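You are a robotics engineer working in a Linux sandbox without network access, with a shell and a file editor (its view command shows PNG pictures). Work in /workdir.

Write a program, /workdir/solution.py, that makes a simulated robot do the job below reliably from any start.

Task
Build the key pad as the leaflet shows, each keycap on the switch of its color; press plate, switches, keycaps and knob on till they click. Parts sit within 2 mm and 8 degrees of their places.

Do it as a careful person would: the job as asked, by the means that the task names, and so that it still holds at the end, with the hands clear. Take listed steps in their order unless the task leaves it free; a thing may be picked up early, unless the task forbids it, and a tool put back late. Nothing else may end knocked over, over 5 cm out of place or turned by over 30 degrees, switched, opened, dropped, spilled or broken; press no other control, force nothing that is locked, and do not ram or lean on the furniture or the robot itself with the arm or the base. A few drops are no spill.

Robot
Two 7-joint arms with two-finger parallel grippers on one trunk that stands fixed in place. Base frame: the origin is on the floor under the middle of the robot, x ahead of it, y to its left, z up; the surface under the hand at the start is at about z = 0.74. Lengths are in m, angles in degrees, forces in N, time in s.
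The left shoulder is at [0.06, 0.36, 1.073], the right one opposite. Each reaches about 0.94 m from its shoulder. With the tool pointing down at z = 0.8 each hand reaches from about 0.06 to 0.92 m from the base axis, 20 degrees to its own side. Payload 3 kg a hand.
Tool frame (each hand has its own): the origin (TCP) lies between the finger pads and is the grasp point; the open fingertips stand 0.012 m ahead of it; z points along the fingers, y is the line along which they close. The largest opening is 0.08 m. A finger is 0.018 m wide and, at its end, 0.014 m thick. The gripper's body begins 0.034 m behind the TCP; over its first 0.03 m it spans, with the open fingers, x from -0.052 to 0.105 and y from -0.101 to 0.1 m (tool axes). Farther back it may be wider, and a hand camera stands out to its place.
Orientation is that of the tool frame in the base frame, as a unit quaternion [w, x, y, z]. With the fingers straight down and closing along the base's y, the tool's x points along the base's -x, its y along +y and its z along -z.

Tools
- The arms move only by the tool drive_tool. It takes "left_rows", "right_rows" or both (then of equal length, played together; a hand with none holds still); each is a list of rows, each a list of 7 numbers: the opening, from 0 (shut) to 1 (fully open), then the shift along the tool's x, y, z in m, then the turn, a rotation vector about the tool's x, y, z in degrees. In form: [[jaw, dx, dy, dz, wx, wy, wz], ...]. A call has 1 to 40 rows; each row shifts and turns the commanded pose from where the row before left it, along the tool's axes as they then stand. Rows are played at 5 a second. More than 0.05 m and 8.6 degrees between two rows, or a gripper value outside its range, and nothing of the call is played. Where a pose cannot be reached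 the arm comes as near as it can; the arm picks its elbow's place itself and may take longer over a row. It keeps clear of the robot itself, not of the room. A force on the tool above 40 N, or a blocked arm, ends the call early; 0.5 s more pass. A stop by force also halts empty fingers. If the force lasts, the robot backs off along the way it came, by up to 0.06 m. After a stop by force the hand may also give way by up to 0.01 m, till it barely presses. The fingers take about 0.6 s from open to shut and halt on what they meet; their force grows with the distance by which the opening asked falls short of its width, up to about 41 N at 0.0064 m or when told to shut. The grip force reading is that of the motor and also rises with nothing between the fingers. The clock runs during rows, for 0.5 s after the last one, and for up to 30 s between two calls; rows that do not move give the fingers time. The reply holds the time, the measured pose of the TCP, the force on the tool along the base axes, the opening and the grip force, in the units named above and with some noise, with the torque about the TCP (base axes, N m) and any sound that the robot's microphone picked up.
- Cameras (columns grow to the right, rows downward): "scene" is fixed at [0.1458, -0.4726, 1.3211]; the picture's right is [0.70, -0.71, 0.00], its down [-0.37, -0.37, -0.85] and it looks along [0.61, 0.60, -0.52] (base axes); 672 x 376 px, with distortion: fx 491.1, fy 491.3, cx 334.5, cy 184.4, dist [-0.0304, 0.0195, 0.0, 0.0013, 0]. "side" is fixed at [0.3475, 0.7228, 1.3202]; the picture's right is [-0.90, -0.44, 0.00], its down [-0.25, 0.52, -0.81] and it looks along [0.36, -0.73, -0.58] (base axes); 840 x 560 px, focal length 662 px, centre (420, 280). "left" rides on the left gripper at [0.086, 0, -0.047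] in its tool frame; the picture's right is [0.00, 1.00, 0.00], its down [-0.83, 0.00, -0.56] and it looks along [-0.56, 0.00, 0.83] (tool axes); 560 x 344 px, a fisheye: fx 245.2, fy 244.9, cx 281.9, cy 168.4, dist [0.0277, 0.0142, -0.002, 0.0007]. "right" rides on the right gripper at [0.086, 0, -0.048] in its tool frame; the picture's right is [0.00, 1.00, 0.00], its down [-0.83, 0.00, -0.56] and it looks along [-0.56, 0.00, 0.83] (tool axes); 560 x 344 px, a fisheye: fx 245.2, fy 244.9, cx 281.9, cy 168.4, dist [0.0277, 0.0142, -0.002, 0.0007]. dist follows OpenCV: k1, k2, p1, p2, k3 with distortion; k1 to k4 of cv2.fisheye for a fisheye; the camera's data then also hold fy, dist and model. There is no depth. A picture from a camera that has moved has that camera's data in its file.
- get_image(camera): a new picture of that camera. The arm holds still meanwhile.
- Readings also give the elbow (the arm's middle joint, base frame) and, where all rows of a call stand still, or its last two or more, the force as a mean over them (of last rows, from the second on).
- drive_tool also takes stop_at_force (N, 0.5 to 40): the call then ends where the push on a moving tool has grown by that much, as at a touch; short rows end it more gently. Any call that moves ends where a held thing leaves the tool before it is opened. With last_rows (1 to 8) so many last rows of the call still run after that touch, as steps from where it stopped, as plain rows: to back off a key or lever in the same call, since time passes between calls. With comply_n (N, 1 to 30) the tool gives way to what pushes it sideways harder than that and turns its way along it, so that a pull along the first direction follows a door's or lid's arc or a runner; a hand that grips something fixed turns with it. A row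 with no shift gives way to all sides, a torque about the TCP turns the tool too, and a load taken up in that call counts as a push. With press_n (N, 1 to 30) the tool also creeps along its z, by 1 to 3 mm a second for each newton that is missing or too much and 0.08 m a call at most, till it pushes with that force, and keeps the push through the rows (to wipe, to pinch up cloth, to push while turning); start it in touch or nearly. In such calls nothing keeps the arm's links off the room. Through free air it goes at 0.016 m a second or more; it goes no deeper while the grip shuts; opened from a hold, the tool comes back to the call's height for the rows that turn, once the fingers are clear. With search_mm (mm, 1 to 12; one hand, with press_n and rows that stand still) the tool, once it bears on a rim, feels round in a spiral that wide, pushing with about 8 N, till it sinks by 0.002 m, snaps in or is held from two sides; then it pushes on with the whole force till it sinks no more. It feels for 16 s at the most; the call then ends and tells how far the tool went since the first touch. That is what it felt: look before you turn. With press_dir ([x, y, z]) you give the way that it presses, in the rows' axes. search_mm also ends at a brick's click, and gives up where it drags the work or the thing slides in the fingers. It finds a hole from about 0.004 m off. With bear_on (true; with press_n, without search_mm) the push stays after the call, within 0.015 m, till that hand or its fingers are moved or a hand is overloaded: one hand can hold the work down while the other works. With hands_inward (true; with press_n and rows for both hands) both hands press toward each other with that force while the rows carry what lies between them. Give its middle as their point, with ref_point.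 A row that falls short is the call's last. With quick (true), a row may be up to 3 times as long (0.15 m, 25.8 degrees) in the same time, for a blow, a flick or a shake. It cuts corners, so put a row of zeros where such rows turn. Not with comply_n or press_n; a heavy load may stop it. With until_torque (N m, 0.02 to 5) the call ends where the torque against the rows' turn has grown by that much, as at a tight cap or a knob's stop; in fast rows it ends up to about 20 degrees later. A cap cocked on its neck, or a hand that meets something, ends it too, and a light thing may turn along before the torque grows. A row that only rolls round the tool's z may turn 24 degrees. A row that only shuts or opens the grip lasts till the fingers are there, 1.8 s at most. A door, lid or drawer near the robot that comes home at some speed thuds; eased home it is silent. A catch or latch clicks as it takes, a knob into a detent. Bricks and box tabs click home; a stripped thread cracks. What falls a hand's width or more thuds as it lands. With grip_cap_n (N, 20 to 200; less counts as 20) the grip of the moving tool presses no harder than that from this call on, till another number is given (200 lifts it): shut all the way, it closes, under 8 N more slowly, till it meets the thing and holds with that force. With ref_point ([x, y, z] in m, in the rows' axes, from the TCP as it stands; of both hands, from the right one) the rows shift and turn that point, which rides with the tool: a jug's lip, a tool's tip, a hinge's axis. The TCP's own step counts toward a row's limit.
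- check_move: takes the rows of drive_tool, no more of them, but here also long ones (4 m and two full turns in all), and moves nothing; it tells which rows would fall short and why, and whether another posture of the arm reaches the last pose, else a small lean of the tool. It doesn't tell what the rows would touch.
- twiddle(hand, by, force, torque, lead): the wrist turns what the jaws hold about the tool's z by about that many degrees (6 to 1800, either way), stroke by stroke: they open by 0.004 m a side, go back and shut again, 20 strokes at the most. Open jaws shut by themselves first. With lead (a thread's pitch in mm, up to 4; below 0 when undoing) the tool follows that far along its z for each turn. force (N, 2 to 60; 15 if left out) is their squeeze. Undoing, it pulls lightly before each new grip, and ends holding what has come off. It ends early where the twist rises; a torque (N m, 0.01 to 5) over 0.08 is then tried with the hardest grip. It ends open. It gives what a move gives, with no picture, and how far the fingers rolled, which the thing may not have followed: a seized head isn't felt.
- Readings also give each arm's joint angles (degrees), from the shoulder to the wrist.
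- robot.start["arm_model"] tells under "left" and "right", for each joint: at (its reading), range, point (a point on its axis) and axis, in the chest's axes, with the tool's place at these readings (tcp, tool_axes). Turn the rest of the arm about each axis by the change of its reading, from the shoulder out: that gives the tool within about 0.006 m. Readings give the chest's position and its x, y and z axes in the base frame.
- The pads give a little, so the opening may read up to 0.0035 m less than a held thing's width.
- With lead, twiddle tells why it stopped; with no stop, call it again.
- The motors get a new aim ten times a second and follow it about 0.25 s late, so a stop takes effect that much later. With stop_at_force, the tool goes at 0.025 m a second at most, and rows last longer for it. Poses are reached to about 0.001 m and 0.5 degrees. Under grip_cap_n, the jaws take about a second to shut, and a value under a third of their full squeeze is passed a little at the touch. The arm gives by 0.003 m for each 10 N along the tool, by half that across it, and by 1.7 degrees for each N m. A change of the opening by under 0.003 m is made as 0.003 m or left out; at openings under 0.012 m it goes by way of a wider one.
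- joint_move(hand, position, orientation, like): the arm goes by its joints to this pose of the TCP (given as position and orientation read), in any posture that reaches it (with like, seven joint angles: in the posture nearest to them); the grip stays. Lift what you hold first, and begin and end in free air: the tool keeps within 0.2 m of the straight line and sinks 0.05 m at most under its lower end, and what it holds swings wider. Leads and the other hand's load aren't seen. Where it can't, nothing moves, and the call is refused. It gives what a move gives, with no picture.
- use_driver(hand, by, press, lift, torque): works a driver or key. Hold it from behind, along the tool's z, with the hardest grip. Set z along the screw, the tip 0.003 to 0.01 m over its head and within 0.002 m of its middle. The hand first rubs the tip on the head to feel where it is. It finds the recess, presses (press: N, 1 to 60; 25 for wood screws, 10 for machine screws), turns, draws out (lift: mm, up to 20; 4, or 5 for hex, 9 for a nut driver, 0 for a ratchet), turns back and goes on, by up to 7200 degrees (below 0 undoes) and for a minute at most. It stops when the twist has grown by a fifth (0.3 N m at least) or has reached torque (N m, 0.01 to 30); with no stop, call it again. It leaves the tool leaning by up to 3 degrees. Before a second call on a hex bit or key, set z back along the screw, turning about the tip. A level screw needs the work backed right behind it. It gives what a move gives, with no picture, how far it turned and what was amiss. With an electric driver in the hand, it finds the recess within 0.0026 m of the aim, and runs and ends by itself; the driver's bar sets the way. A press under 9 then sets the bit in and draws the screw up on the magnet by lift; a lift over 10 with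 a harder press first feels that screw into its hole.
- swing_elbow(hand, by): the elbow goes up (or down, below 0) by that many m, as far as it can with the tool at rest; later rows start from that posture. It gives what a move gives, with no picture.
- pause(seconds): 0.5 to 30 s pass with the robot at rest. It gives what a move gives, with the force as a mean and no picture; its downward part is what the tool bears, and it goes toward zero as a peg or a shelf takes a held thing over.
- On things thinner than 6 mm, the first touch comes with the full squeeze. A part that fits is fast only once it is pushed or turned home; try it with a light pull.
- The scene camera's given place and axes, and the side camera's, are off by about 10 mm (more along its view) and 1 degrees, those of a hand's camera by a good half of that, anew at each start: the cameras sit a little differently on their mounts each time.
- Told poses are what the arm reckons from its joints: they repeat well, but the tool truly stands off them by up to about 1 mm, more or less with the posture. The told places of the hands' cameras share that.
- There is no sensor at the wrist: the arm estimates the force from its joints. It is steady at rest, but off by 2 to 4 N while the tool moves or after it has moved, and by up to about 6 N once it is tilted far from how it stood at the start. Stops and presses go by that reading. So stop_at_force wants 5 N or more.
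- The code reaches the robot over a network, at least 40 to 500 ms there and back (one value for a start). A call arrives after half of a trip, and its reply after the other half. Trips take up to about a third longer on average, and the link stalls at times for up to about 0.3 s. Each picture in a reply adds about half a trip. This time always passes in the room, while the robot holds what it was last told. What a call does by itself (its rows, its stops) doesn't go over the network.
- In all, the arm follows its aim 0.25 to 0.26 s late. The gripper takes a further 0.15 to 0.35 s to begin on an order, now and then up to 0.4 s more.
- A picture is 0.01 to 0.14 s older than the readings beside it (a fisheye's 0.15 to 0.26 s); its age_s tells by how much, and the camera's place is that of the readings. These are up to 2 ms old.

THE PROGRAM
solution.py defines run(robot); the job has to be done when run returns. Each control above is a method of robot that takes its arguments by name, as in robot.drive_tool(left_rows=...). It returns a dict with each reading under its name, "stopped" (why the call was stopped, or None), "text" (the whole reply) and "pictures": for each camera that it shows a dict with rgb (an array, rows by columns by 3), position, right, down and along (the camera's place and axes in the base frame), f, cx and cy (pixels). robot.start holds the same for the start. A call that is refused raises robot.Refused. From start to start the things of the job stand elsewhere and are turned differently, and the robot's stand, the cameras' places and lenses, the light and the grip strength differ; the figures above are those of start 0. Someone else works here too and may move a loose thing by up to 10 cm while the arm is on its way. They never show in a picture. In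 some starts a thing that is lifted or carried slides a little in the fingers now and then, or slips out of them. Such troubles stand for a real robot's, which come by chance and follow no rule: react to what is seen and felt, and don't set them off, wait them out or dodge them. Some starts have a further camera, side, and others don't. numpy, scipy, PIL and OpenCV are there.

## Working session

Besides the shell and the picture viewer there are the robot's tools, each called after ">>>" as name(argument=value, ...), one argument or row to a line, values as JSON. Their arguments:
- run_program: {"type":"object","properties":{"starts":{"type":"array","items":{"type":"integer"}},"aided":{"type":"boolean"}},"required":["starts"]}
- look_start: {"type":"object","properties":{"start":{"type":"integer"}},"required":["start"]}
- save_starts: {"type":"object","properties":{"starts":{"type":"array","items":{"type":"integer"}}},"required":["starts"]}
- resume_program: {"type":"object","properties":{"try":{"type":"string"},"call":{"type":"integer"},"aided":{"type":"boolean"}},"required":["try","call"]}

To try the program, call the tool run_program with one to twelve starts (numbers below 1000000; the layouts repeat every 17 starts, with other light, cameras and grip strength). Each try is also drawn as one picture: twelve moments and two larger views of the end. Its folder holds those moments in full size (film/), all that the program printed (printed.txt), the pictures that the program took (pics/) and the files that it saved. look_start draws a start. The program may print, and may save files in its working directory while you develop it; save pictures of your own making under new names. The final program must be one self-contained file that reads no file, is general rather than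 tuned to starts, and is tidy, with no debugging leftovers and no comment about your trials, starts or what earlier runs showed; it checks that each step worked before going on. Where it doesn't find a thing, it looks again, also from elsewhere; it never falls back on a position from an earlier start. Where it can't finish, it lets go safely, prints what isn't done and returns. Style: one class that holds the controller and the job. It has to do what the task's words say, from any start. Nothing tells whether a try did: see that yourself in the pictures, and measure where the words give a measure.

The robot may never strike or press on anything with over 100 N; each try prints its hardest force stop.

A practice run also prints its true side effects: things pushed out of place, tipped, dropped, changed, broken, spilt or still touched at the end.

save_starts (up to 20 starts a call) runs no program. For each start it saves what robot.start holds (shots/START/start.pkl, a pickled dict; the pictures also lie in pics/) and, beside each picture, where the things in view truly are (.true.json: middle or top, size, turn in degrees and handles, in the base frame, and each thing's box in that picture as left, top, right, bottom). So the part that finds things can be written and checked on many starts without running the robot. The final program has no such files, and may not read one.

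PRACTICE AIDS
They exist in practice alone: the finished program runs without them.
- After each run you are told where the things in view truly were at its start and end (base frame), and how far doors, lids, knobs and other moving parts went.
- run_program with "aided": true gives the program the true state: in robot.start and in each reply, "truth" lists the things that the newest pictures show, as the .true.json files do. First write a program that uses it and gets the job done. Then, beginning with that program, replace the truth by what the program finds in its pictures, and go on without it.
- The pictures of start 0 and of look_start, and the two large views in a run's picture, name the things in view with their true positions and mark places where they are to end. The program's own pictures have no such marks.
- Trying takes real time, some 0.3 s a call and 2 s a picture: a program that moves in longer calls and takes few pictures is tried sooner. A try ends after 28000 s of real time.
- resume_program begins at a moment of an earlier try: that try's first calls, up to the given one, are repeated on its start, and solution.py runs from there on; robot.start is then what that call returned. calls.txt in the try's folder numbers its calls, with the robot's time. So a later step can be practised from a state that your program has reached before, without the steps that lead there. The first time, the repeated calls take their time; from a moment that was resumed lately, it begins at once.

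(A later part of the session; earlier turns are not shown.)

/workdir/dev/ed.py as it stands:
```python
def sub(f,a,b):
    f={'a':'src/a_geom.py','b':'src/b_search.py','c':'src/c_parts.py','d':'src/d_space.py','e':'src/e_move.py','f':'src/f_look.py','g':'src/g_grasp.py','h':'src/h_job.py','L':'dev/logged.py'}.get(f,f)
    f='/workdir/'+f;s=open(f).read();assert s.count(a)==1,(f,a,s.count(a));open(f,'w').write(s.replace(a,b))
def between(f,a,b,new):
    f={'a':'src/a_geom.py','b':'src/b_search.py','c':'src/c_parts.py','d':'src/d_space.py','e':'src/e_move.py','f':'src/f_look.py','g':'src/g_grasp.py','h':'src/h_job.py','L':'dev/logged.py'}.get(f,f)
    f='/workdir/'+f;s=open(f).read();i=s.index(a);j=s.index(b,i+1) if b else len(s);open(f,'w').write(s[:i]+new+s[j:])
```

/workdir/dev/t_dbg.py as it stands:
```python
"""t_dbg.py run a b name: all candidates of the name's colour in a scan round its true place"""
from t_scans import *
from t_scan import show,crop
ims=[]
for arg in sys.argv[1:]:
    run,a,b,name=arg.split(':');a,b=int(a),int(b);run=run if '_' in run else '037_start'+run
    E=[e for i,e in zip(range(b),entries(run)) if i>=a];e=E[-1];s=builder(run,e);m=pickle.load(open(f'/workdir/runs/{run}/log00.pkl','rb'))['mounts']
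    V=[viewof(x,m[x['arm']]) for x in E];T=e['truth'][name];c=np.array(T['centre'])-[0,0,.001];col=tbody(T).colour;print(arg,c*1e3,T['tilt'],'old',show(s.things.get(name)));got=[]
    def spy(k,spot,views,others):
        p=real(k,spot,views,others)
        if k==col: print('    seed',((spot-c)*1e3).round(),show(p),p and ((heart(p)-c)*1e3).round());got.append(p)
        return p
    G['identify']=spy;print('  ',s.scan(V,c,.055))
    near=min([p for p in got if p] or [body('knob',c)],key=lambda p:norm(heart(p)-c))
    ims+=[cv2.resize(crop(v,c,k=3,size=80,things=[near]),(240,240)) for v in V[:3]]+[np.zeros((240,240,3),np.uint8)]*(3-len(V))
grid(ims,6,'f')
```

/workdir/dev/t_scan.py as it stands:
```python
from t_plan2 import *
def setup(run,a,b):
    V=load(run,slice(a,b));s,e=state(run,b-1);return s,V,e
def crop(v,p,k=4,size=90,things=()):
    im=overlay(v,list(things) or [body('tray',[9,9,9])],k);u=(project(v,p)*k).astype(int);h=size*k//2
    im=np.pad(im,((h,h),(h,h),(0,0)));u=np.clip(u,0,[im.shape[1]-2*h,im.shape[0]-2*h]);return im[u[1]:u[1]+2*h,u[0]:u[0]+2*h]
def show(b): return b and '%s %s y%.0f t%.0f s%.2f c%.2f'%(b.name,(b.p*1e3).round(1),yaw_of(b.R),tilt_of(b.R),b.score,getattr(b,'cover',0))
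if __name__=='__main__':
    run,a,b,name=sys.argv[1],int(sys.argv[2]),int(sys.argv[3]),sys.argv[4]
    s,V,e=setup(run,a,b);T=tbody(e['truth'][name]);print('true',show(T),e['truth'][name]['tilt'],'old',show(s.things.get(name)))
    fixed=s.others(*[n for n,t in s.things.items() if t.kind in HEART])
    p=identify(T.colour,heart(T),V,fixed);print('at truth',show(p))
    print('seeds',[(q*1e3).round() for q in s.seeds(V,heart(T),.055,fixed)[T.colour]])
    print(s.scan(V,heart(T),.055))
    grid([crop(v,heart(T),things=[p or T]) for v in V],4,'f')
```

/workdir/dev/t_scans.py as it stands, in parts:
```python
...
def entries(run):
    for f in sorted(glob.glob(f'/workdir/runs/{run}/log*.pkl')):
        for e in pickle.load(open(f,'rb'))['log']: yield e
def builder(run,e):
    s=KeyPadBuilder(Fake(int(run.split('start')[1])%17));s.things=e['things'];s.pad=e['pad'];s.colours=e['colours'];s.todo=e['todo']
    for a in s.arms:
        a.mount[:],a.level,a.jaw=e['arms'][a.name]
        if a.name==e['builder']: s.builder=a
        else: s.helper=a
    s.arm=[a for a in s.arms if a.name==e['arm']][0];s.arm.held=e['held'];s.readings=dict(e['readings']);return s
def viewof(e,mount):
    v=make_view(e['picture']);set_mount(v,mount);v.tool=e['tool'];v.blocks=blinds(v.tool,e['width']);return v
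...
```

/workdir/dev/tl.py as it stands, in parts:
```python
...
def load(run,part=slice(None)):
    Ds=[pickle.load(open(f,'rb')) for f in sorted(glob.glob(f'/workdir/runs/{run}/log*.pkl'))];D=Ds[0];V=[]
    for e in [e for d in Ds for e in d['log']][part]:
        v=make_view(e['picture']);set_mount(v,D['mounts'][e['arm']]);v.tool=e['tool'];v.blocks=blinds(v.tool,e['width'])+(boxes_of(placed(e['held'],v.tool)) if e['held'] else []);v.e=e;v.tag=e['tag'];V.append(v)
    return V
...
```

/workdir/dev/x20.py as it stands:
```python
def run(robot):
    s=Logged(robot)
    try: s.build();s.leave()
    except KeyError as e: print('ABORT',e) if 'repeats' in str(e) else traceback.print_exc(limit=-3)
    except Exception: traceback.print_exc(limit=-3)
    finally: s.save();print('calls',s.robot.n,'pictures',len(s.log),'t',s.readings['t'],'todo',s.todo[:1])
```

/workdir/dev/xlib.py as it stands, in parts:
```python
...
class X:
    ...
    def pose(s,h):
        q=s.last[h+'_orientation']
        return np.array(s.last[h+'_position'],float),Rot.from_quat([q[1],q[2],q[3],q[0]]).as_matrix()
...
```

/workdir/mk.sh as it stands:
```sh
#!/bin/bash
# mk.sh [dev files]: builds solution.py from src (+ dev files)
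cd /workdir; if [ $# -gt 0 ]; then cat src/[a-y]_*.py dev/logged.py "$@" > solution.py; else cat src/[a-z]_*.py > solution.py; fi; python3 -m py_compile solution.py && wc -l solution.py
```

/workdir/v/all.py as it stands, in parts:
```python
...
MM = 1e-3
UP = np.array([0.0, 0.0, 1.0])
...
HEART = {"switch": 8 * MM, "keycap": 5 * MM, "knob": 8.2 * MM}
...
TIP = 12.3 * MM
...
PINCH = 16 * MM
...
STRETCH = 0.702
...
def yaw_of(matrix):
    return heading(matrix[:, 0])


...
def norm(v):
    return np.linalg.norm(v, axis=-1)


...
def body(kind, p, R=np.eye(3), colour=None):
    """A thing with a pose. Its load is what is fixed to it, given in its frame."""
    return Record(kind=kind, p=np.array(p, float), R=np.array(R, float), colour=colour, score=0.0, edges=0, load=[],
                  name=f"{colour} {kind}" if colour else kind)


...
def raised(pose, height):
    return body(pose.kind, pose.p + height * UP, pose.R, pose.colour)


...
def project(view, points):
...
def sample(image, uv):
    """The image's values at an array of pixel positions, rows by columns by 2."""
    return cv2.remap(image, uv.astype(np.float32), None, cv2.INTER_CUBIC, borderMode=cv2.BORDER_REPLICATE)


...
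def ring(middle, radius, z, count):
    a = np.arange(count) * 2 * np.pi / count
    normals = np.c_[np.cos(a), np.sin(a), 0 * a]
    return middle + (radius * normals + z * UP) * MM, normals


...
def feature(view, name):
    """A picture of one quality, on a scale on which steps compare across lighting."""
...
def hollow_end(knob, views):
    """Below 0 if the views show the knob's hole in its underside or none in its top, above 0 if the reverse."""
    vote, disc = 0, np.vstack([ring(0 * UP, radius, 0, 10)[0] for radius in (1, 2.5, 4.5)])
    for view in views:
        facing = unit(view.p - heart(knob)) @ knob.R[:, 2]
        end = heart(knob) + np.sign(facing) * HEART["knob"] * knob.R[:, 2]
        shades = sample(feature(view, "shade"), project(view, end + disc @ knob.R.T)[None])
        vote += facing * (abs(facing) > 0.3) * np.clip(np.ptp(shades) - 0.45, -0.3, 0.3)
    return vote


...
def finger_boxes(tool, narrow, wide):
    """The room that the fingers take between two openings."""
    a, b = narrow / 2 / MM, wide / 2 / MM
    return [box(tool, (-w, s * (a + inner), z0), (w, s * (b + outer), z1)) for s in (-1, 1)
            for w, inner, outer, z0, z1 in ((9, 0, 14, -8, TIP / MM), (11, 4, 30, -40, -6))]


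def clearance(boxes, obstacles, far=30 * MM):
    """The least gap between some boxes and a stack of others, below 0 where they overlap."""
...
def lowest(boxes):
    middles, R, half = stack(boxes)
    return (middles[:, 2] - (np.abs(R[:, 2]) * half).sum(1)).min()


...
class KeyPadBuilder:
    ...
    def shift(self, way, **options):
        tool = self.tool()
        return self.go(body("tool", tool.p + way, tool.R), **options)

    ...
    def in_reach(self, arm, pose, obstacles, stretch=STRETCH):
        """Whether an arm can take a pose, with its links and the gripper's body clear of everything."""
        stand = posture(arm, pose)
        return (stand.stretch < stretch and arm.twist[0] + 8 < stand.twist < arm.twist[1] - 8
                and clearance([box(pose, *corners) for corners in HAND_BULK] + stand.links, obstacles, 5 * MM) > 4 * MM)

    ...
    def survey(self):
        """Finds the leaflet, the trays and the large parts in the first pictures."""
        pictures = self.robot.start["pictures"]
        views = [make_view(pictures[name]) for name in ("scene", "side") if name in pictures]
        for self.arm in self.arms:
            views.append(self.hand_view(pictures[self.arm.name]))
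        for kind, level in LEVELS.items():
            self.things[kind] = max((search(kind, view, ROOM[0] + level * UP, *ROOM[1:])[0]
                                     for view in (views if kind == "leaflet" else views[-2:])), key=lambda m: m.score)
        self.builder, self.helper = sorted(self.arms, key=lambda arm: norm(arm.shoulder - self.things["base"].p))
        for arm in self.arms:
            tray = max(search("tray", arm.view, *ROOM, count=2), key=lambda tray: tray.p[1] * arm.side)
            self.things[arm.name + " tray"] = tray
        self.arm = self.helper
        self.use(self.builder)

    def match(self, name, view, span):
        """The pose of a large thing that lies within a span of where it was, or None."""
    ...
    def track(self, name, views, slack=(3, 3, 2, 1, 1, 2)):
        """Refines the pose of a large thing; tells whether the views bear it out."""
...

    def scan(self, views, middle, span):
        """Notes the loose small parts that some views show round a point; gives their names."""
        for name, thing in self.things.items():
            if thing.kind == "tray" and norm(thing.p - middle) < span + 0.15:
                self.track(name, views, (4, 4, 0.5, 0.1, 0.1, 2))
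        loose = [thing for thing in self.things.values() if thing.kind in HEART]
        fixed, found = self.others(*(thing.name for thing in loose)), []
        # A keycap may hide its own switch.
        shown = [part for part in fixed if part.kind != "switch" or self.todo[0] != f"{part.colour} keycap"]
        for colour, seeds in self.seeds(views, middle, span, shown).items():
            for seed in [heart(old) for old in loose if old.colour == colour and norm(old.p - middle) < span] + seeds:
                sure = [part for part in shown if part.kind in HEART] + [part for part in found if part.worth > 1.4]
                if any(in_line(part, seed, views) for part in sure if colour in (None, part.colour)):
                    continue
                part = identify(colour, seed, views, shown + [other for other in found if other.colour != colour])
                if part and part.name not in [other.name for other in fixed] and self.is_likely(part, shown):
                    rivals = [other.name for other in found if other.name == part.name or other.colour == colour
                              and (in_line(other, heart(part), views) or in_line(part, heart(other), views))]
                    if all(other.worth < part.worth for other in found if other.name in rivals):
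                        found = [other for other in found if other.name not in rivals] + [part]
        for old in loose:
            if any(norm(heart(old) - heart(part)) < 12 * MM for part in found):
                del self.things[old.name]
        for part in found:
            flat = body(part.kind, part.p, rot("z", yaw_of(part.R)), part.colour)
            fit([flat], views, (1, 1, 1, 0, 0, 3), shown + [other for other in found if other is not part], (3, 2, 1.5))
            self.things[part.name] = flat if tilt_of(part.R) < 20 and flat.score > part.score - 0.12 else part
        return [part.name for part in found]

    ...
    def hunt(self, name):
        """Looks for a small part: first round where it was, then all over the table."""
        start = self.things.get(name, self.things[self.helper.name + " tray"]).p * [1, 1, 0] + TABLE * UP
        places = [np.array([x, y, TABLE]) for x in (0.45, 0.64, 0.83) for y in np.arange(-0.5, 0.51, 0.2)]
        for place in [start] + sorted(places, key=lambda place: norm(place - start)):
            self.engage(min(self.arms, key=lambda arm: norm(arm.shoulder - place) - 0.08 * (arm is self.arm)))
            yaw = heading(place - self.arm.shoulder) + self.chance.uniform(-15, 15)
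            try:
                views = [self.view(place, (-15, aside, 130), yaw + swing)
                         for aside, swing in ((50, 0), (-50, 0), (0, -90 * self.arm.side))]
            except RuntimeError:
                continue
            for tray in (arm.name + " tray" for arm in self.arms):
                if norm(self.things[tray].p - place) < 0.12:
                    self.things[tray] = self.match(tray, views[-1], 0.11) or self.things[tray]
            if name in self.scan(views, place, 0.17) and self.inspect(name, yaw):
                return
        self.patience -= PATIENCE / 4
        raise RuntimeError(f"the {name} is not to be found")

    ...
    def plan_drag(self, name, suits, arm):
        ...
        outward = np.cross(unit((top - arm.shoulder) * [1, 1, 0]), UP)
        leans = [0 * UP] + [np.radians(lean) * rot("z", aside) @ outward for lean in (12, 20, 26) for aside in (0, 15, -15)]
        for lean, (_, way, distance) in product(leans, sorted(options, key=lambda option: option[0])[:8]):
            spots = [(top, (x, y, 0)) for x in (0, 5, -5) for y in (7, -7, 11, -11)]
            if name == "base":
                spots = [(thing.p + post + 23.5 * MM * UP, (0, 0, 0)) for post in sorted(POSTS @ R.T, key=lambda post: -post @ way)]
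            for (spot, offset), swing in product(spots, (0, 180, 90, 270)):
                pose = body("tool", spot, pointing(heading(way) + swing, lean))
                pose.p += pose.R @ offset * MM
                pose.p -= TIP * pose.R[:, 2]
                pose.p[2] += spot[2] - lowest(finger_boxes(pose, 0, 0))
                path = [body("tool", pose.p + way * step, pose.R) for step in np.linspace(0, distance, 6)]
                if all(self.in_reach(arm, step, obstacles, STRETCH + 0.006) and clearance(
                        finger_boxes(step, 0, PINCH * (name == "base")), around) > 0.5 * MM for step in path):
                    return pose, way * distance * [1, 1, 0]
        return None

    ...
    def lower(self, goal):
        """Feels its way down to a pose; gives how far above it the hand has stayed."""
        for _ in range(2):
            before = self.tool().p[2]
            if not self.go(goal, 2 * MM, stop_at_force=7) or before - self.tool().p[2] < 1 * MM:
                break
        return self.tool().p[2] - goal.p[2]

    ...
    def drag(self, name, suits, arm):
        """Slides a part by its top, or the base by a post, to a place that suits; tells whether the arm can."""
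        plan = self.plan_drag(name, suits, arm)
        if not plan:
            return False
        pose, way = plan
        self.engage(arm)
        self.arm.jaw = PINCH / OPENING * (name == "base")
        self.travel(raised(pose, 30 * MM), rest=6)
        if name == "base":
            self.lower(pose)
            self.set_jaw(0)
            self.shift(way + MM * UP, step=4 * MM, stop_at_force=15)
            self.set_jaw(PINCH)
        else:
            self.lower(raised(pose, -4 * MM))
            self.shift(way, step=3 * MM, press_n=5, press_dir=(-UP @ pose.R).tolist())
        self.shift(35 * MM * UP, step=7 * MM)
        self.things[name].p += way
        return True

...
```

```bash
cd /workdir/dev && python - <<'E'
from ed import *
sub('g','''                pose.p += pose.R @ offset * MM
                pose.p -= TIP * pose.R[:, 2]
                pose.p[2] += spot[2] - lowest(finger_boxes(pose, 0, 0))
                path = [body("tool", pose.p + way * step, pose.R) for step in np.linspace(0, distance, 6)]
                if all(self.in_reach(arm, step, obstacles, STRETCH + 0.006) and clearance(
                        finger_boxes(step, 0, PINCH * (name == "base")), around) > 0.5 * MM for step in path):
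''','''                pose.p += pose.R @ offset * MM - TIP * pose.R[:, 2]
                overhang = spot[2] - lowest(finger_boxes(pose, 0, 0))
                pose.p[2] += overhang
                path = [body("tool", pose.p + way * step - 3 * MM * small * UP, pose.R) for step in np.linspace(0, distance, 6)]
                if (overhang < 3.5 * MM or not small) and all(self.in_reach(arm, step, obstacles, STRETCH + 0.006) and clearance(
                        finger_boxes(step, 0, PINCH * (name == "base")), around) > 0.5 * MM for step in path):
''')
sub('g','''        else:
            self.lower(raised(pose, -4 * MM))
            self.shift(way, step=3 * MM, press_n=5, press_dir=(-UP @ pose.R).tolist())
''','''        elif self.lower(raised(pose, -8 * MM)) < 1 * MM:
            raise RuntimeError(f"the fingers have missed the {name}")
        elif self.things[name].kind in HEART:
            self.shift(-2 * MM * UP)
            self.shift(way, step=3 * MM)
        else:
            self.shift(way, step=3 * MM, press_n=5, press_dir=(-UP @ pose.R).tolist())
''')
sub('f','''        for name, thing in self.things.items():
            if thing.kind == "tray" and norm(thing.p - middle) < span + 0.15:
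                self.track(name, views, (4, 4, 0.5, 0.1, 0.1, 2))
''','''        for arm in self.arms:
            if norm(self.things[arm.name + " tray"].p - middle) < span + 0.15:
                self.follow_tray(arm.name + " tray", views, span)
''')
sub('f','''    def scan(self, views, middle, span):''','''    def follow_tray(self, name, views, span):
        """Keeps up with a tray, which may have been moved."""
        old, slack = self.things[name], (4, 4, 0.5, 0.1, 0.1, 2)
        if not self.track(name, views, slack):
            self.things[name] = self.match(name, views[-1], min(span, 0.11)) or old
            if not self.track(name, views, slack):
                self.things[name] = old

    def scan(self, views, middle, span):''')
sub('f','''            for tray in (arm.name + " tray" for arm in self.arms):
                if norm(self.things[tray].p - place) < 0.12:
                    self.things[tray] = self.match(tray, views[-1], 0.11) or self.things[tray]
''','')
E
cat > t_gh.py <<'E'
import pickle,sys
for r in pickle.load(open(f'/workdir/v/{sys.argv[1]}.pkl','rb')):
    for g in r['ghosts']+r['wrong']:
        for c in r['cands']:
            if c['name']==g and c['score']+c['cover']>1.05: print(r['run'][9:],r['k']-r['n'],r['k'],r['name'],'|',g,'G' if g in r['ghosts'] else 'T','s%.2f c%.2f t%.0f e%d'%(c['score'],c['cover'],c['tilt'],c['edges']),c['near'],'d%.0f'%c['d'],c['ttilt'])
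E
python t_gh.py sa; cat > t_tray.py <<'E'
from t_scans import *
run='040_start1';E=list(entries(run))
for k in (6,8,11):
    e=E[k-1];s=builder(run,e);V=[viewof(x,x['mount']) for x in E[k-2:k]];s.follow_tray('left tray',V,.055);t=s.things['left tray'];print(k,t.p*1e3,yaw_of(t.R),t.score,t.edges)
E
python t_tray.py
```

```text
1 32 40 None | purple keycap T s0.74 c0.81 t35 e131 purple keycap d4 0
1 32 40 None | purple keycap T s0.68 c0.57 t37 e123 purple keycap d7 0
1 80 83 orange switch | purple switch G s0.79 c0.72 t2 e74 purple switch d1 0
1 80 83 orange switch | purple switch G s0.84 c0.86 t13 e75 purple keycap d5 0
1 80 83 orange switch | purple switch G s0.77 c0.73 t5 e70 purple switch d1 0
3 61 64 blue switch | red keycap T s0.74 c0.79 t99 e46 red keycap d5 0
10 83 86 purple switch | orange keycap G s0.90 c0.75 t15 e55 orange keycap d15 0
10 83 86 purple switch | orange keycap G s0.67 c0.57 t72 e39 purple switch d93 125
14 25 28 red switch | red keycap T s0.87 c0.79 t30 e104 red keycap d4 0
14 32 34 yellow switch | orange switch G s0.73 c0.54 t18 e40 orange keycap d21 0
9 42 44 blue switch | green keycap T s0.76 c0.87 t177 e66 green keycap d3 0
9 49 51 green switch | knob T s0.82 c0.60 t179 e42 knob d1 0
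9 75 77 orange switch | purple switch G s0.56 c0.58 t13 e33 purple switch d7 0
9 117 119 green keycap | purple keycap T s0.52 c0.85 t176 e42 purple keycap d4 0
0 33 36 red switch | purple switch G s0.80 c0.42 t65 e53 yellow switch d134 0
0 61 64 purple switch | purple switch G s0.77 c0.47 t63 e49 red keycap d159 0
0 61 64 purple switch | purple switch G s0.74 c0.56 t65 e45 red keycap d160 0
0 80 82 red keycap | yellow keycap G s0.58 c0.65 t16 e32 yellow keycap d15 0
0 112 114 green keycap | knob T s0.88 c0.82 t177 e59 knob d1 0
0 145 147 knob | knob T s0.65 c0.64 t174 e44 knob d1 0
0 145 147 knob | knob T s0.68 c0.63 t176 e46 knob d1 0
5 72 74 orange switch | yellow keycap G s0.50 c0.66 t27 e29 yellow keycap d13 0
5 104 106 green keycap | orange keycap G s0.76 c0.71 t69 e41 orange keycap d8 0
5 113 115 orange keycap | purple keycap T s0.67 c0.84 t20 e60 purple keycap d3 0
12 65 67 purple switch | orange keycap G s0.65 c0.76 t112 e55 orange keycap d11 0
12 77 79 red keycap | blue keycap T s0.64 c0.53 t10 e47 blue keycap d9 0
12 77 79 red keycap | blue keycap T s0.59 c0.83 t177 e49 blue keycap d3 0
12 88 90 blue keycap | orange keycap G s0.69 c0.69 t9 e44 orange keycap d12 0
6 [710.573  94.647 738.794] -0.0794765339906598 1.0 58
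8 [710.573  94.647 738.794] -0.0794765339906598 1.0 58
11 [691.653  93.101 738.732] 172.4217583977507 0.9887640449438202 88
```

```bash
cd /workdir/dev && cat t_crop.py t_knob.py; python t_crop.py 037_start0:147:2:knob 037_start0:114:2:knob 037_start9:51:2:knob 039_start6:42:2:knob 039_start2:31:2:knob 039_start13:31:2:knob; ls -t ../v/*.png | head -1
```

```text
"""t_crop.py run:k:n:x,y,z|name ... : crops of the n views before picture k"""
from t_scans import *
from t_scan import crop
ims=[]
for a in sys.argv[1:]:
    run,k,n,w=a.split(':');k,n=int(k),int(n);run=run if '_' in run else '037_start'+run
    E=[e for i,e in zip(range(k),entries(run)) if i>=k-n][:2]
    p=np.array(E[-1]['truth'][w]['centre']) if w[0].isalpha() else np.array(eval(w))*MM
    for e in E:
        v=viewof(e,e['mount']);ims.append(cv2.resize(crop(v,p,k=3,size=80),(200,200)))
grid(ims,6,'f')
from t_scans import *
from t_scan import show
sets=[('039_start2',18,(.95,.32)),('039_start6',29,(-.23,.97)),('039_start13',18,(.66,.75)),('039_start2',29,0),('039_start6',40,0),('039_start13',29,0),('039_start11',21,0),('039_start11',32,0)]
for run,k,ax in sets:
    E=list(entries(run))
    for a,b,span in((k,k+2,.055),(k+2,k+4,.055),(k+4,k+7,.08)):
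        e=E[b-1];s=builder(run,e);V=[viewof(x,x['mount']) for x in E[a:b]];T=e['truth']['knob'];c=np.array(T['centre'])-[0,0,.001];s.things=dict(s.things);del s.things['knob']
        fixed=s.others(*[n for n,t in s.things.items() if t.kind in HEART]);p=identify(None,c,V,fixed)
        seeds=s.seeds(V,c,span,fixed)[None];f=s.scan(V,c,span);q=s.things.get('knob')
        d=lambda p:'d%.1f t%3.0f ax%.1f s%.2f c%.2f e%d v%.2f'%(norm(heart(p)-c)*1e3,tilt_of(p.R),p.R[:2,2]@ax if ax else 0,p.score,getattr(p,'cover',0),p.edges,hollow_end(p,V)) if p else '-'
        print(run[4:],a,'true',T['tilt'],'| at truth',d(p),'| seeds',[int(norm(x-c)*1e3) for x in seeds],'| scan',d(q),flush=True)
../v/f.png
```

View /workdir/v/f.png

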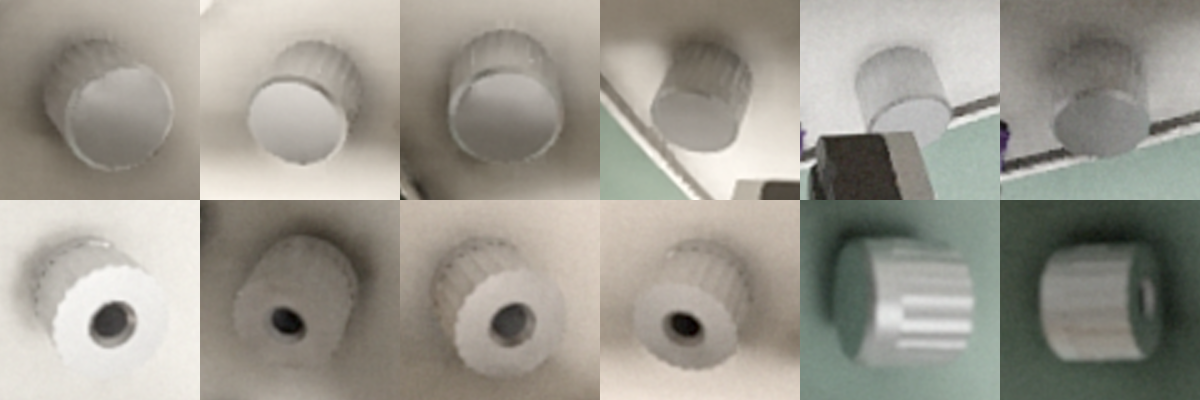

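```bash
cd /workdir/dev && python - <<'E'
from ed import *
sub('c','''    vote, disc = 0, np.vstack([ring(0 * UP, radius, 0, 10)[0] for radius in (1, 2.5, 4.5)])
''','''    vote, circles = 0, np.array([ring(0 * UP, radius, 0, 12)[0] for radius in (1, 2.5, 6.3)])
''')
sub('c','''        shades = sample(feature(view, "shade"), project(view, end + disc @ knob.R.T)[None])
        vote += facing * (abs(facing) > 0.3) * np.clip(np.ptp(shades) - 0.45, -0.3, 0.3)
''','''        shades = sample(feature(view, "shade"), project(view, end + circles @ knob.R.T))
        contrast = max(shades[2].min() - shades[:2].min(), shades[:2].max() - shades[2].max())
        vote += facing * (abs(facing) > 0.3) * np.clip(contrast - 0.2, -0.2, 0.4)
''')
E
(python t_knob.py > ../v/kn.txt &  python t_dbg.py 0:145:147:knob 0:112:114:knob 9:49:51:knob "0:61:64:purple switch" | grep -v "^1"; wait); cat ../v/kn.txt | cut -c1-170
```

```text
0:145:147:knob [ 616. -125.  751.] 0 old knob [ 617.3 -123.6  743.9] y57 t0 s0.76 c0.00
    seed [1. 1. 1.] knob [ 616.2 -124.3  743.6] y-4 t6 s0.65 c0.64 [1. 0. 1.]
    seed [ 3. -1. -2.] knob [ 616.5 -124.5  743.3] y-6 t4 s0.68 c0.63 [1. 0. 0.]
   ['knob']
0:112:114:knob [ 616. -125.  751.] 0 old knob [ 617.1 -123.9  744.7] y71 t0 s0.85 c0.00
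    seed [1. 1. 2.] knob [ 617.2 -123.9  743.9] y17 t3 s0.88 c0.82 [1. 1. 1.]
   ['orange keycap', 'green keycap', 'knob']
9:49:51:knob [710.  63. 751.] 0 old knob [710.2  62.7 745. ] y46 t0 s0.62 c0.00
    seed [ 0. -0.  2.] knob [709.9  62.3 744. ] y-1 t1 s0.82 c0.60 [-0. -1.  1.]
    seed [ -1. -17.  -1.] knob [708.5  52.2 737.6] y85 t9 s0.55 c0.29 [ -0. -10.  -5.]
   ['orange keycap', 'yellow keycap', 'green switch', 'purple switch', 'knob']
0:61:64:purple switch [ 574. -118.  747.] 0 old None
    seed [ 3. -1.  2.] None None
    seed [ 8. -4. 10.] None None
    seed [-10.  -3.   2.] None None
   ['knob']
start2 18 true 88 | at truth d4.3 t  5 ax0.0 s0.52 c0.41 e35 v-0.06 | seeds [6, 63] | scan -
start2 20 true 88 | at truth d1.6 t 88 ax-1.0 s0.95 c0.50 e99 v-0.21 | seeds [9] | scan -
start2 22 true 88 | at truth d2.0 t  8 ax0.1 s0.67 c0.62 e66 v-0.55 | seeds [4, 77] | scan d1.8 t 92 ax-1.0 s0.79 c0.60 e124 v-0.22
start6 29 true 89 | at truth d1.7 t 85 ax-1.0 s0.91 c0.70 e95 v-0.08 | seeds [6, 40] | scan d1.7 t 85 ax-1.0 s0.89 c0.70 e93 v-0.08
start6 31 true 89 | at truth d0.8 t 85 ax-1.0 s0.97 c0.78 e101 v-0.22 | seeds [43, 5] | scan d0.9 t 84 ax-1.0 s0.96 c0.77 e100 v-0.22
start6 33 true 89 | at truth d1.3 t 90 ax-1.0 s0.76 c0.54 e119 v0.00 | seeds [4, 40] | scan d1.3 t 90 ax-1.0 s0.76 c0.54 e119 v0.00
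start13 18 true 90 | at truth d0.9 t 86 ax-1.0 s0.79 c0.70 e82 v-0.11 | seeds [1, 25, 8] | scan d0.9 t 85 ax-1.0 s0.77 c0.69 e80 v-0.11
start13 20 true 90 | at truth d0.8 t 87 ax-1.0 s0.70 c0.76 e73 v-0.19 | seeds [1, 9, 48, 41, 50, 49, 50] | scan d0.8 t 87 ax-1.0 s0.71 c0.78 e74 v-0.19
start13 22 true 90 | at truth d2.0 t 91 ax1.0 s0.69 c0.52 e106 v0.00 | seeds [1, 7, 17, 72] | scan d2.0 t 91 ax1.0 s0.71 c0.56 e110 v0.00
start2 29 true 180 | at truth d2.2 t177 ax0.0 s0.72 c0.58 e48 v-0.64 | seeds [2] | scan d2.2 t177 ax0.0 s0.67 c0.58 e45 v-0.64
start2 31 true 180 | at truth d2.4 t178 ax0.0 s0.76 c0.57 e52 v-0.64 | seeds [3] | scan d2.5 t178 ax0.0 s0.75 c0.56 e51 v-0.64
start2 33 true 180 | at truth d2.3 t172 ax0.0 s0.94 c0.68 e94 v-0.98 | seeds [2] | scan d2.4 t172 ax0.0 s0.93 c0.65 e93 v-0.98
start6 40 true 180 | at truth d1.7 t178 ax0.0 s0.73 c0.44 e49 v-0.67 | seeds [3, 33] | scan -
start6 42 true 180 | at truth d1.6 t179 ax0.0 s0.85 c0.70 e57 v-0.67 | seeds [3, 39] | scan d1.6 t179 ax0.0 s0.87 c0.72 e58 v-0.67
start6 44 true 180 | at truth d2.2 t172 ax0.0 s0.81 c0.48 e84 v-1.14 | seeds [1, 6, 14, 86, 35, 92, 85] | scan d2.2 t172 ax0.0 s0.81 c0.50 e83 v-1.14
start13 29 true 90 | at truth d0.7 t 85 ax0.0 s0.72 c0.67 e75 v-0.10 | seeds [1, 23, 57, 10, 44, 33, 56] | scan d0.7 t 86 ax0.0 s0.73 c0.67 e76 v-0.10
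start13 31 true 90 | at truth d1.0 t 86 ax0.0 s0.66 c0.66 e69 v-0.16 | seeds [2, 9, 40, 19, 32, 52] | scan d0.5 t 85 ax0.0 s0.75 c0.68 e78 v-0.16
start13 33 true 90 | at truth d1.9 t 81 ax0.0 s0.53 c0.53 e82 v-0.10 | seeds [1, 7, 103, 73] | scan -
start11 21 true 0 | at truth d1.3 t  4 ax0.0 s0.82 c0.87 e56 v-0.31 | seeds [3, 13, 50, 61, 39, 40, 28, 52] | scan d1.1 t  0 ax0.0 s0.76 c0.00 e51 v-0.31
start11 23 true 0 | at truth d1.1 t  1 ax0.0 s0.78 c0.79 e54 v-0.34 | seeds [3, 12, 21, 33, 35, 57, 47, 37] | scan d1.1 t  0 ax0.0 s0.80 c0.00 e56 v-0.34
start11 25 true 0 | at truth d0.8 t  5 ax0.0 s0.68 c0.85 e69 v-0.54 | seeds [3, 10, 62, 62, 63, 68, 19, 54] | scan d0.5 t  0 ax0.0 s0.66 c0.00 e68 v-0.54
start11 32 true 0 | at truth d0.6 t  5 ax0.0 s0.78 c0.84 e53 v-0.31 | seeds [3, 12, 23, 38, 38, 48, 43] | scan d0.6 t  0 ax0.0 s0.72 c0.00 e49 v-0.33
start11 34 true 0 | at truth d1.0 t  1 ax0.0 s0.66 c0.82 e46 v-0.35 | seeds [3, 40, 20, 11, 30, 42, 57, 53] | scan d0.9 t  0 ax0.0 s0.71 c0.00 e50 v-0.34
start11 36 true 0 | at truth d1.6 t  6 ax0.0 s0.55 c0.90 e57 v-0.58 | seeds [2, 10, 19, 30, 82, 58, 76, 57] | scan d0.4 t  0 ax0.0 s0.49 c0.00 e51 v-0.57
```

```bash
cd /workdir && ./mk.sh dev/x20.py && cat dev/fake.py | head -30
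```

```text
1834 solution.py
"""A stand-in robot that only follows rows: for dry runs of the planning."""
from tl import *
class Fake:
    Refused=KeyError
    def __init__(s,i): s.start=pickle.load(open(f'/workdir/shots/{i}/start.pkl','rb'));s.r=dict(s.start);s.r['t']=0;s.calls=0
    def drive_tool(s,**kw):
        s.r=dict(s.r);s.calls+=1
        for h in('left','right'):
            if h+'_rows' not in kw: continue
            q=s.r[h+'_orientation'];R=Rotation.from_quat([*q[1:],q[0]]).as_matrix();p=np.array(s.r[h+'_position'])
            assert 1<=len(kw[h+'_rows'])<=40
            for row in kw[h+'_rows']:
                assert norm(np.array(row[1:4]))<=.05 and norm(np.array(row[4:]))<=8.6,row
                p=p+R@row[1:4];R=R@turn(np.radians(row[4:]));s.r['t']+=.2
            q=Rotation.from_matrix(R).as_quat();s.r[h+'_position']=p;s.r[h+'_orientation']=[q[3],*q[:3]];s.r[h+'_gripper_width']=row[0]*.08
        s.r['text']='';s.r['stopped']=None;return s.r
```

>>> run_program(
  starts=[2,4,6,7],
  aided=true,
)

```text
start 2: the program ran to its end; ended at 1117 s after 508 calls; force stops 2, the hardest at 41 N; side effects: none; picture: runs/041_start2/film.png
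truly, at the start (base frame, m): pad base middle [0.667, 0.123, 0.754], turned -30.0 degrees; pad circuit board middle [0.745, 0.308, 0.767], turned 49.0 degrees; switch plate middle [0.64, 0.329, 0.757], turned -91.0 degrees; red switch middle [0.8, 0.004, 0.748], turned -34.0 degrees; yellow switch middle [0.639, -0.155, 0.752], turned 155.0 degrees; blue switch middle [0.805, -0.185, 0.748], turned 155.0 degrees; green switch middle [0.595, -0.055, 0.752], turned 2.0 degrees; orange switch middle [0.606, -0.104, 0.752], turned 84.0 degrees; purple switch middle [0.72, -0.129, 0.752], turned 122.0 degrees; red keycap middle [0.602, -0.155, 0.749], turned -9.0 degrees; yellow keycap middle [0.776, -0.144, 0.749], turned 27.0 degrees; blue keycap middle [0.781, -0.038, 0.749], turned 0.0 degrees; green keycap middle [0.659, -0.033, 0.749], turned -125.0 degrees; orange keycap middle [0.808, -0.087, 0.745], turned -3.0 degrees; purple keycap middle [0.725, -0.048, 0.749], turned 89.0 degrees; volume knob middle [0.657, -0.108, 0.752], turned -114.0 degrees
truly, at the end (base frame, m): pad base middle [0.679, 0.116, 0.754], turned -29.0 degrees; pad circuit board middle [0.682, 0.114, 0.769], turned -28.0 degrees; switch plate middle [0.679, 0.116, 0.766], turned -29.0 degrees; red switch middle [0.8, 0.004, 0.748], turned -34.0 degrees; yellow switch middle [0.639, -0.155, 0.752], turned 155.0 degrees; blue switch middle [0.805, -0.185, 0.748], turned 155.0 degrees; green switch middle [0.595, -0.055, 0.752], turned 2.0 degrees; orange switch middle [0.606, -0.104, 0.752], turned 84.0 degrees; purple switch middle [0.72, -0.129, 0.752], turned 122.0 degrees; red keycap middle [0.602, -0.155, 0.749], turned -9.0 degrees; yellow keycap middle [0.776, -0.144, 0.749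], turned 27.0 degrees; blue keycap middle [0.781, -0.038, 0.749], turned 0.0 degrees; green keycap middle [0.659, -0.033, 0.749], turned -125.0 degrees; orange keycap middle [0.808, -0.087, 0.745], turned -3.0 degrees; purple keycap middle [0.725, -0.048, 0.749], turned 89.0 degrees; volume knob middle [0.657, -0.108, 0.752], turned -114.0 degrees
104 plate doesn't click in.
156 plate doesn't go in.
244 plate doesn't go in.
332 plate doesn't go in.
421 plate doesn't go in.
Not done: plate, red switch, yellow switch, blue switch, green switch, orange switch, purple switch, red keycap, yellow keycap, blue keycap, green keycap, orange keycap, purple keycap, knob.
calls 508 pictures 76 t 1117.2 todo ['plate']

start 4: the program ran to its end; ended at 1330 s after 719 calls; force stops 0; side effects: none; picture: runs/041_start4/film.png
truly, at the start (base frame, m): pad base middle [0.637, -0.224, 0.754], turned 172.0 degrees; pad circuit board middle [0.61, -0.404, 0.768], turned 89.0 degrees; switch plate middle [0.705, -0.405, 0.757], turned 89.0 degrees; red switch middle [0.75, -0.026, 0.752], turned -5.0 degrees; yellow switch middle [0.735, 0.025, 0.752], turned 90.0 degrees; blue switch middle [0.703, -0.002, 0.752], turned 122.0 degrees; green switch middle [0.735, -0.063, 0.752], turned 90.0 degrees; orange switch middle [0.774, -0.098, 0.748], turned -127.0 degrees; purple switch middle [0.593, 0.073, 0.752], turned 162.0 degrees; red keycap middle [0.663, 0.003, 0.749], turned -123.0 degrees; yellow keycap middle [0.717, 0.071, 0.749], turned -1.0 degrees; blue keycap middle [0.645, 0.07, 0.749], turned 163.0 degrees; green keycap middle [0.678, -0.036, 0.749], turned 24.0 degrees; orange keycap middle [0.604, 0.037, 0.749], turned -150.0 degrees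; purple keycap middle [0.741, -0.109, 0.745], turned -85.0 degrees; volume knob middle [0.601, -0.024, 0.752], turned -14.0 degrees
truly, at the end (base frame, m): pad base middle [0.647, -0.22, 0.754], turned 171.0 degrees; pad circuit board middle [0.646, -0.22, 0.77], turned -9.0 degrees; switch plate middle [0.647, -0.22, 0.763], turned -9.0 degrees; red switch middle [0.61, -0.199, 0.768], turned -9.0 degrees; yellow switch middle [0.636, -0.203, 0.768], turned 81.0 degrees; blue switch middle [0.662, -0.207, 0.768], turned 81.0 degrees; green switch middle [0.606, -0.229, 0.768], turned 81.0 degrees; orange switch middle [0.631, -0.233, 0.768], turned 81.0 degrees; purple switch middle [0.657, -0.237, 0.768], turned 81.0 degrees; red keycap middle [0.61, -0.199, 0.776], turned 171.0 degrees; yellow keycap middle [0.636, -0.203, 0.776], turned -99.0 degrees; blue keycap middle [0.662, -0.207, 0.776], turned 81.0 degrees; green keycap middle [0.606, -0.229, 0.776], turned -98.0 degrees; orange keycap middle [0.631, -0.233, 0.776], turned 83.0 degrees; purple keycap middle [0.657, -0.237, 0.776], turned 170.0 degrees; volume knob middle [0.692, -0.227, 0.778], turned -96.0 degrees
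50 board has slipped out of the fingers.
644 purple keycap doesn't go in.
The key pad is built.
calls 719 pictures 103 t 1329.8 todo []

start 6: the program ran to its end; ended at 1266 s after 580 calls; force stops 0; side effects: none; picture: runs/041_start6/film.png
truly, at the start (base frame, m): pad base middle [0.71, -0.095, 0.754], turned -74.0 degrees; pad circuit board middle [0.661, -0.295, 0.768], turned 135.0 degrees; switch plate middle [0.757, -0.317, 0.757], turned 97.0 degrees; red switch middle [0.665, 0.157, 0.752], turned 84.0 degrees; yellow switch middle [0.802, 0.131, 0.752], turned 150.0 degrees; blue switch middle [0.826, 0.012, 0.749], turned -63.0 degrees; green switch middle [0.688, 0.024, 0.752], turned 85.0 degrees; orange switch middle [0.74, 0.056, 0.752], turned -145.0 degrees; purple switch middle [0.8, 0.17, 0.752], turned -104.0 degrees; red keycap middle [0.629, 0.146, 0.749], turned -79.0 degrees; yellow keycap middle [0.629, 0.023, 0.749], turned -56.0 degrees; blue keycap middle [0.624, 0.077, 0.749], turned 148.0 degrees; green keycap middle [0.759, 0.167, 0.749], turned -66.0 degrees; orange keycap middle [0.686, 0.125, 0.749], turned 90.0 degrees; purple keycap middle [0.749, 0.115, 0.749], turned -89.0 degrees; volume knob middle [0.71, 0.163, 0.752], turned 90.0 degrees
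truly, at the end (base frame, m): pad base middle [0.716, -0.096, 0.754], turned -74.0 degrees; pad circuit board middle [0.716, -0.097, 0.77], turned -74.0 degrees; switch plate middle [0.716, -0.096, 0.763], turned -74.0 degrees; red switch middle [0.72, -0.055, 0.768], turned 106.0 degrees; yellow switch middle [0.727, -0.08, 0.768], turned -164.0 degrees; blue switch middle [0.734, -0.105, 0.768], turned -164.0 degrees; green switch middle [0.691, -0.063, 0.768], turned 106.0 degrees; orange switch middle [0.698, -0.088, 0.768], turned -74.0 degrees; purple switch middle [0.705, -0.113, 0.768], turned 16.0 degrees; red keycap middle [0.72, -0.055, 0.776], turned -74.0 degrees; yellow keycap middle [0.629, 0.023, 0.749], turned -56.0 degrees; blue keycap middle [0.684, 0.051, 0.749], turned 118.0 degrees; green keycap middle [0.759, 0.167, 0.749], turned -66.0 degrees; orange keycap middle [0.686, 0.125, 0.749], turned 90.0 degrees; purple keycap middle [0.749, 0.115, 0.749], turned -89.0 degrees; volume knob middle [0.71, 0.163, 0.752], turned 90.0 degrees
564 Trouble: there is no way to take hold of the yellow keycap.
ABORT 'repeats'
calls 580 pictures 102 t 1265.5 todo ['yellow keycap']

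start 7: the program ran to its end; ended at 1788 s after 874 calls; force stops 0; side effects: none; picture: runs/041_start7/film.png
truly, at the start (base frame, m): pad base middle [0.696, -0.146, 0.754], turned -29.0 degrees; pad circuit board middle [0.647, -0.447, 0.764], turned -102.0 degrees; switch plate middle [0.755, -0.365, 0.757], turned 90.0 degrees; red switch middle [0.793, 0.121, 0.752], turned 40.0 degrees; yellow switch middle [0.597, 0.064, 0.748], turned -180.0 degrees; blue switch middle [0.68, 0.039, 0.752], turned 72.0 degrees; green switch middle [0.769, 0.027, 0.752], turned 81.0 degrees; orange switch middle [0.758, -0.027, 0.752], turned 149.0 degrees; purple switch middle [0.661, 0.074, 0.752], turned 9.0 degrees; red keycap middle [0.801, 0.071, 0.749], turned -103.0 degrees; yellow keycap middle [0.586, -0.054, 0.745], turned -156.0 degrees; blue keycap middle [0.719, 0.029, 0.749], turned -69.0 degrees; green keycap middle [0.732, 0.069, 0.749], turned 25.0 degrees; orange keycap middle [0.654, 0.114, 0.749], turned 109.0 degrees; purple keycap middle [0.683, -0.03, 0.749], turned -179.0 degrees; volume knob middle [0.748, 0.119, 0.752], turned -161.0 degrees
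truly, at the end (base frame, m): pad base middle [0.699, -0.14, 0.754], turned -30.0 degrees; pad circuit board middle [0.699, -0.14, 0.77], turned -30.0 degrees; switch plate middle [0.699, -0.14, 0.763], turned -30.0 degrees; red switch middle [0.673, -0.107, 0.768], turned 60.0 degrees; yellow switch middle [0.695, -0.12, 0.768], turned -120.0 degrees; blue switch middle [0.718, -0.133, 0.768], turned -30.0 degrees; green switch middle [0.658, -0.133, 0.768], turned 150.0 degrees; orange switch middle [0.68, -0.146, 0.768], turned -120.0 degrees; purple switch middle [0.703, -0.159, 0.768], turned 60.0 degrees; red keycap middle [0.673, -0.107, 0.776], turned -119.0 degrees; yellow keycap middle [0.695, -0.12, 0.776], turned -30.0 degrees; blue keycap middle [0.718, -0.133, 0.776], turned -30.0 degrees; green keycap middle [0.658, -0.133, 0.776], turned -119.0 degrees; orange keycap middle [0.68, -0.146, 0.776], turned -30.0 degrees; purple keycap middle [0.703, -0.159, 0.776], turned 60.0 degrees; volume knob middle [0.739, -0.163, 0.778], turned -94.0 degrees
262 blue switch has slipped out of the fingers.
The key pad is built.
calls 874 pictures 145 t 1788.4 todo []
```

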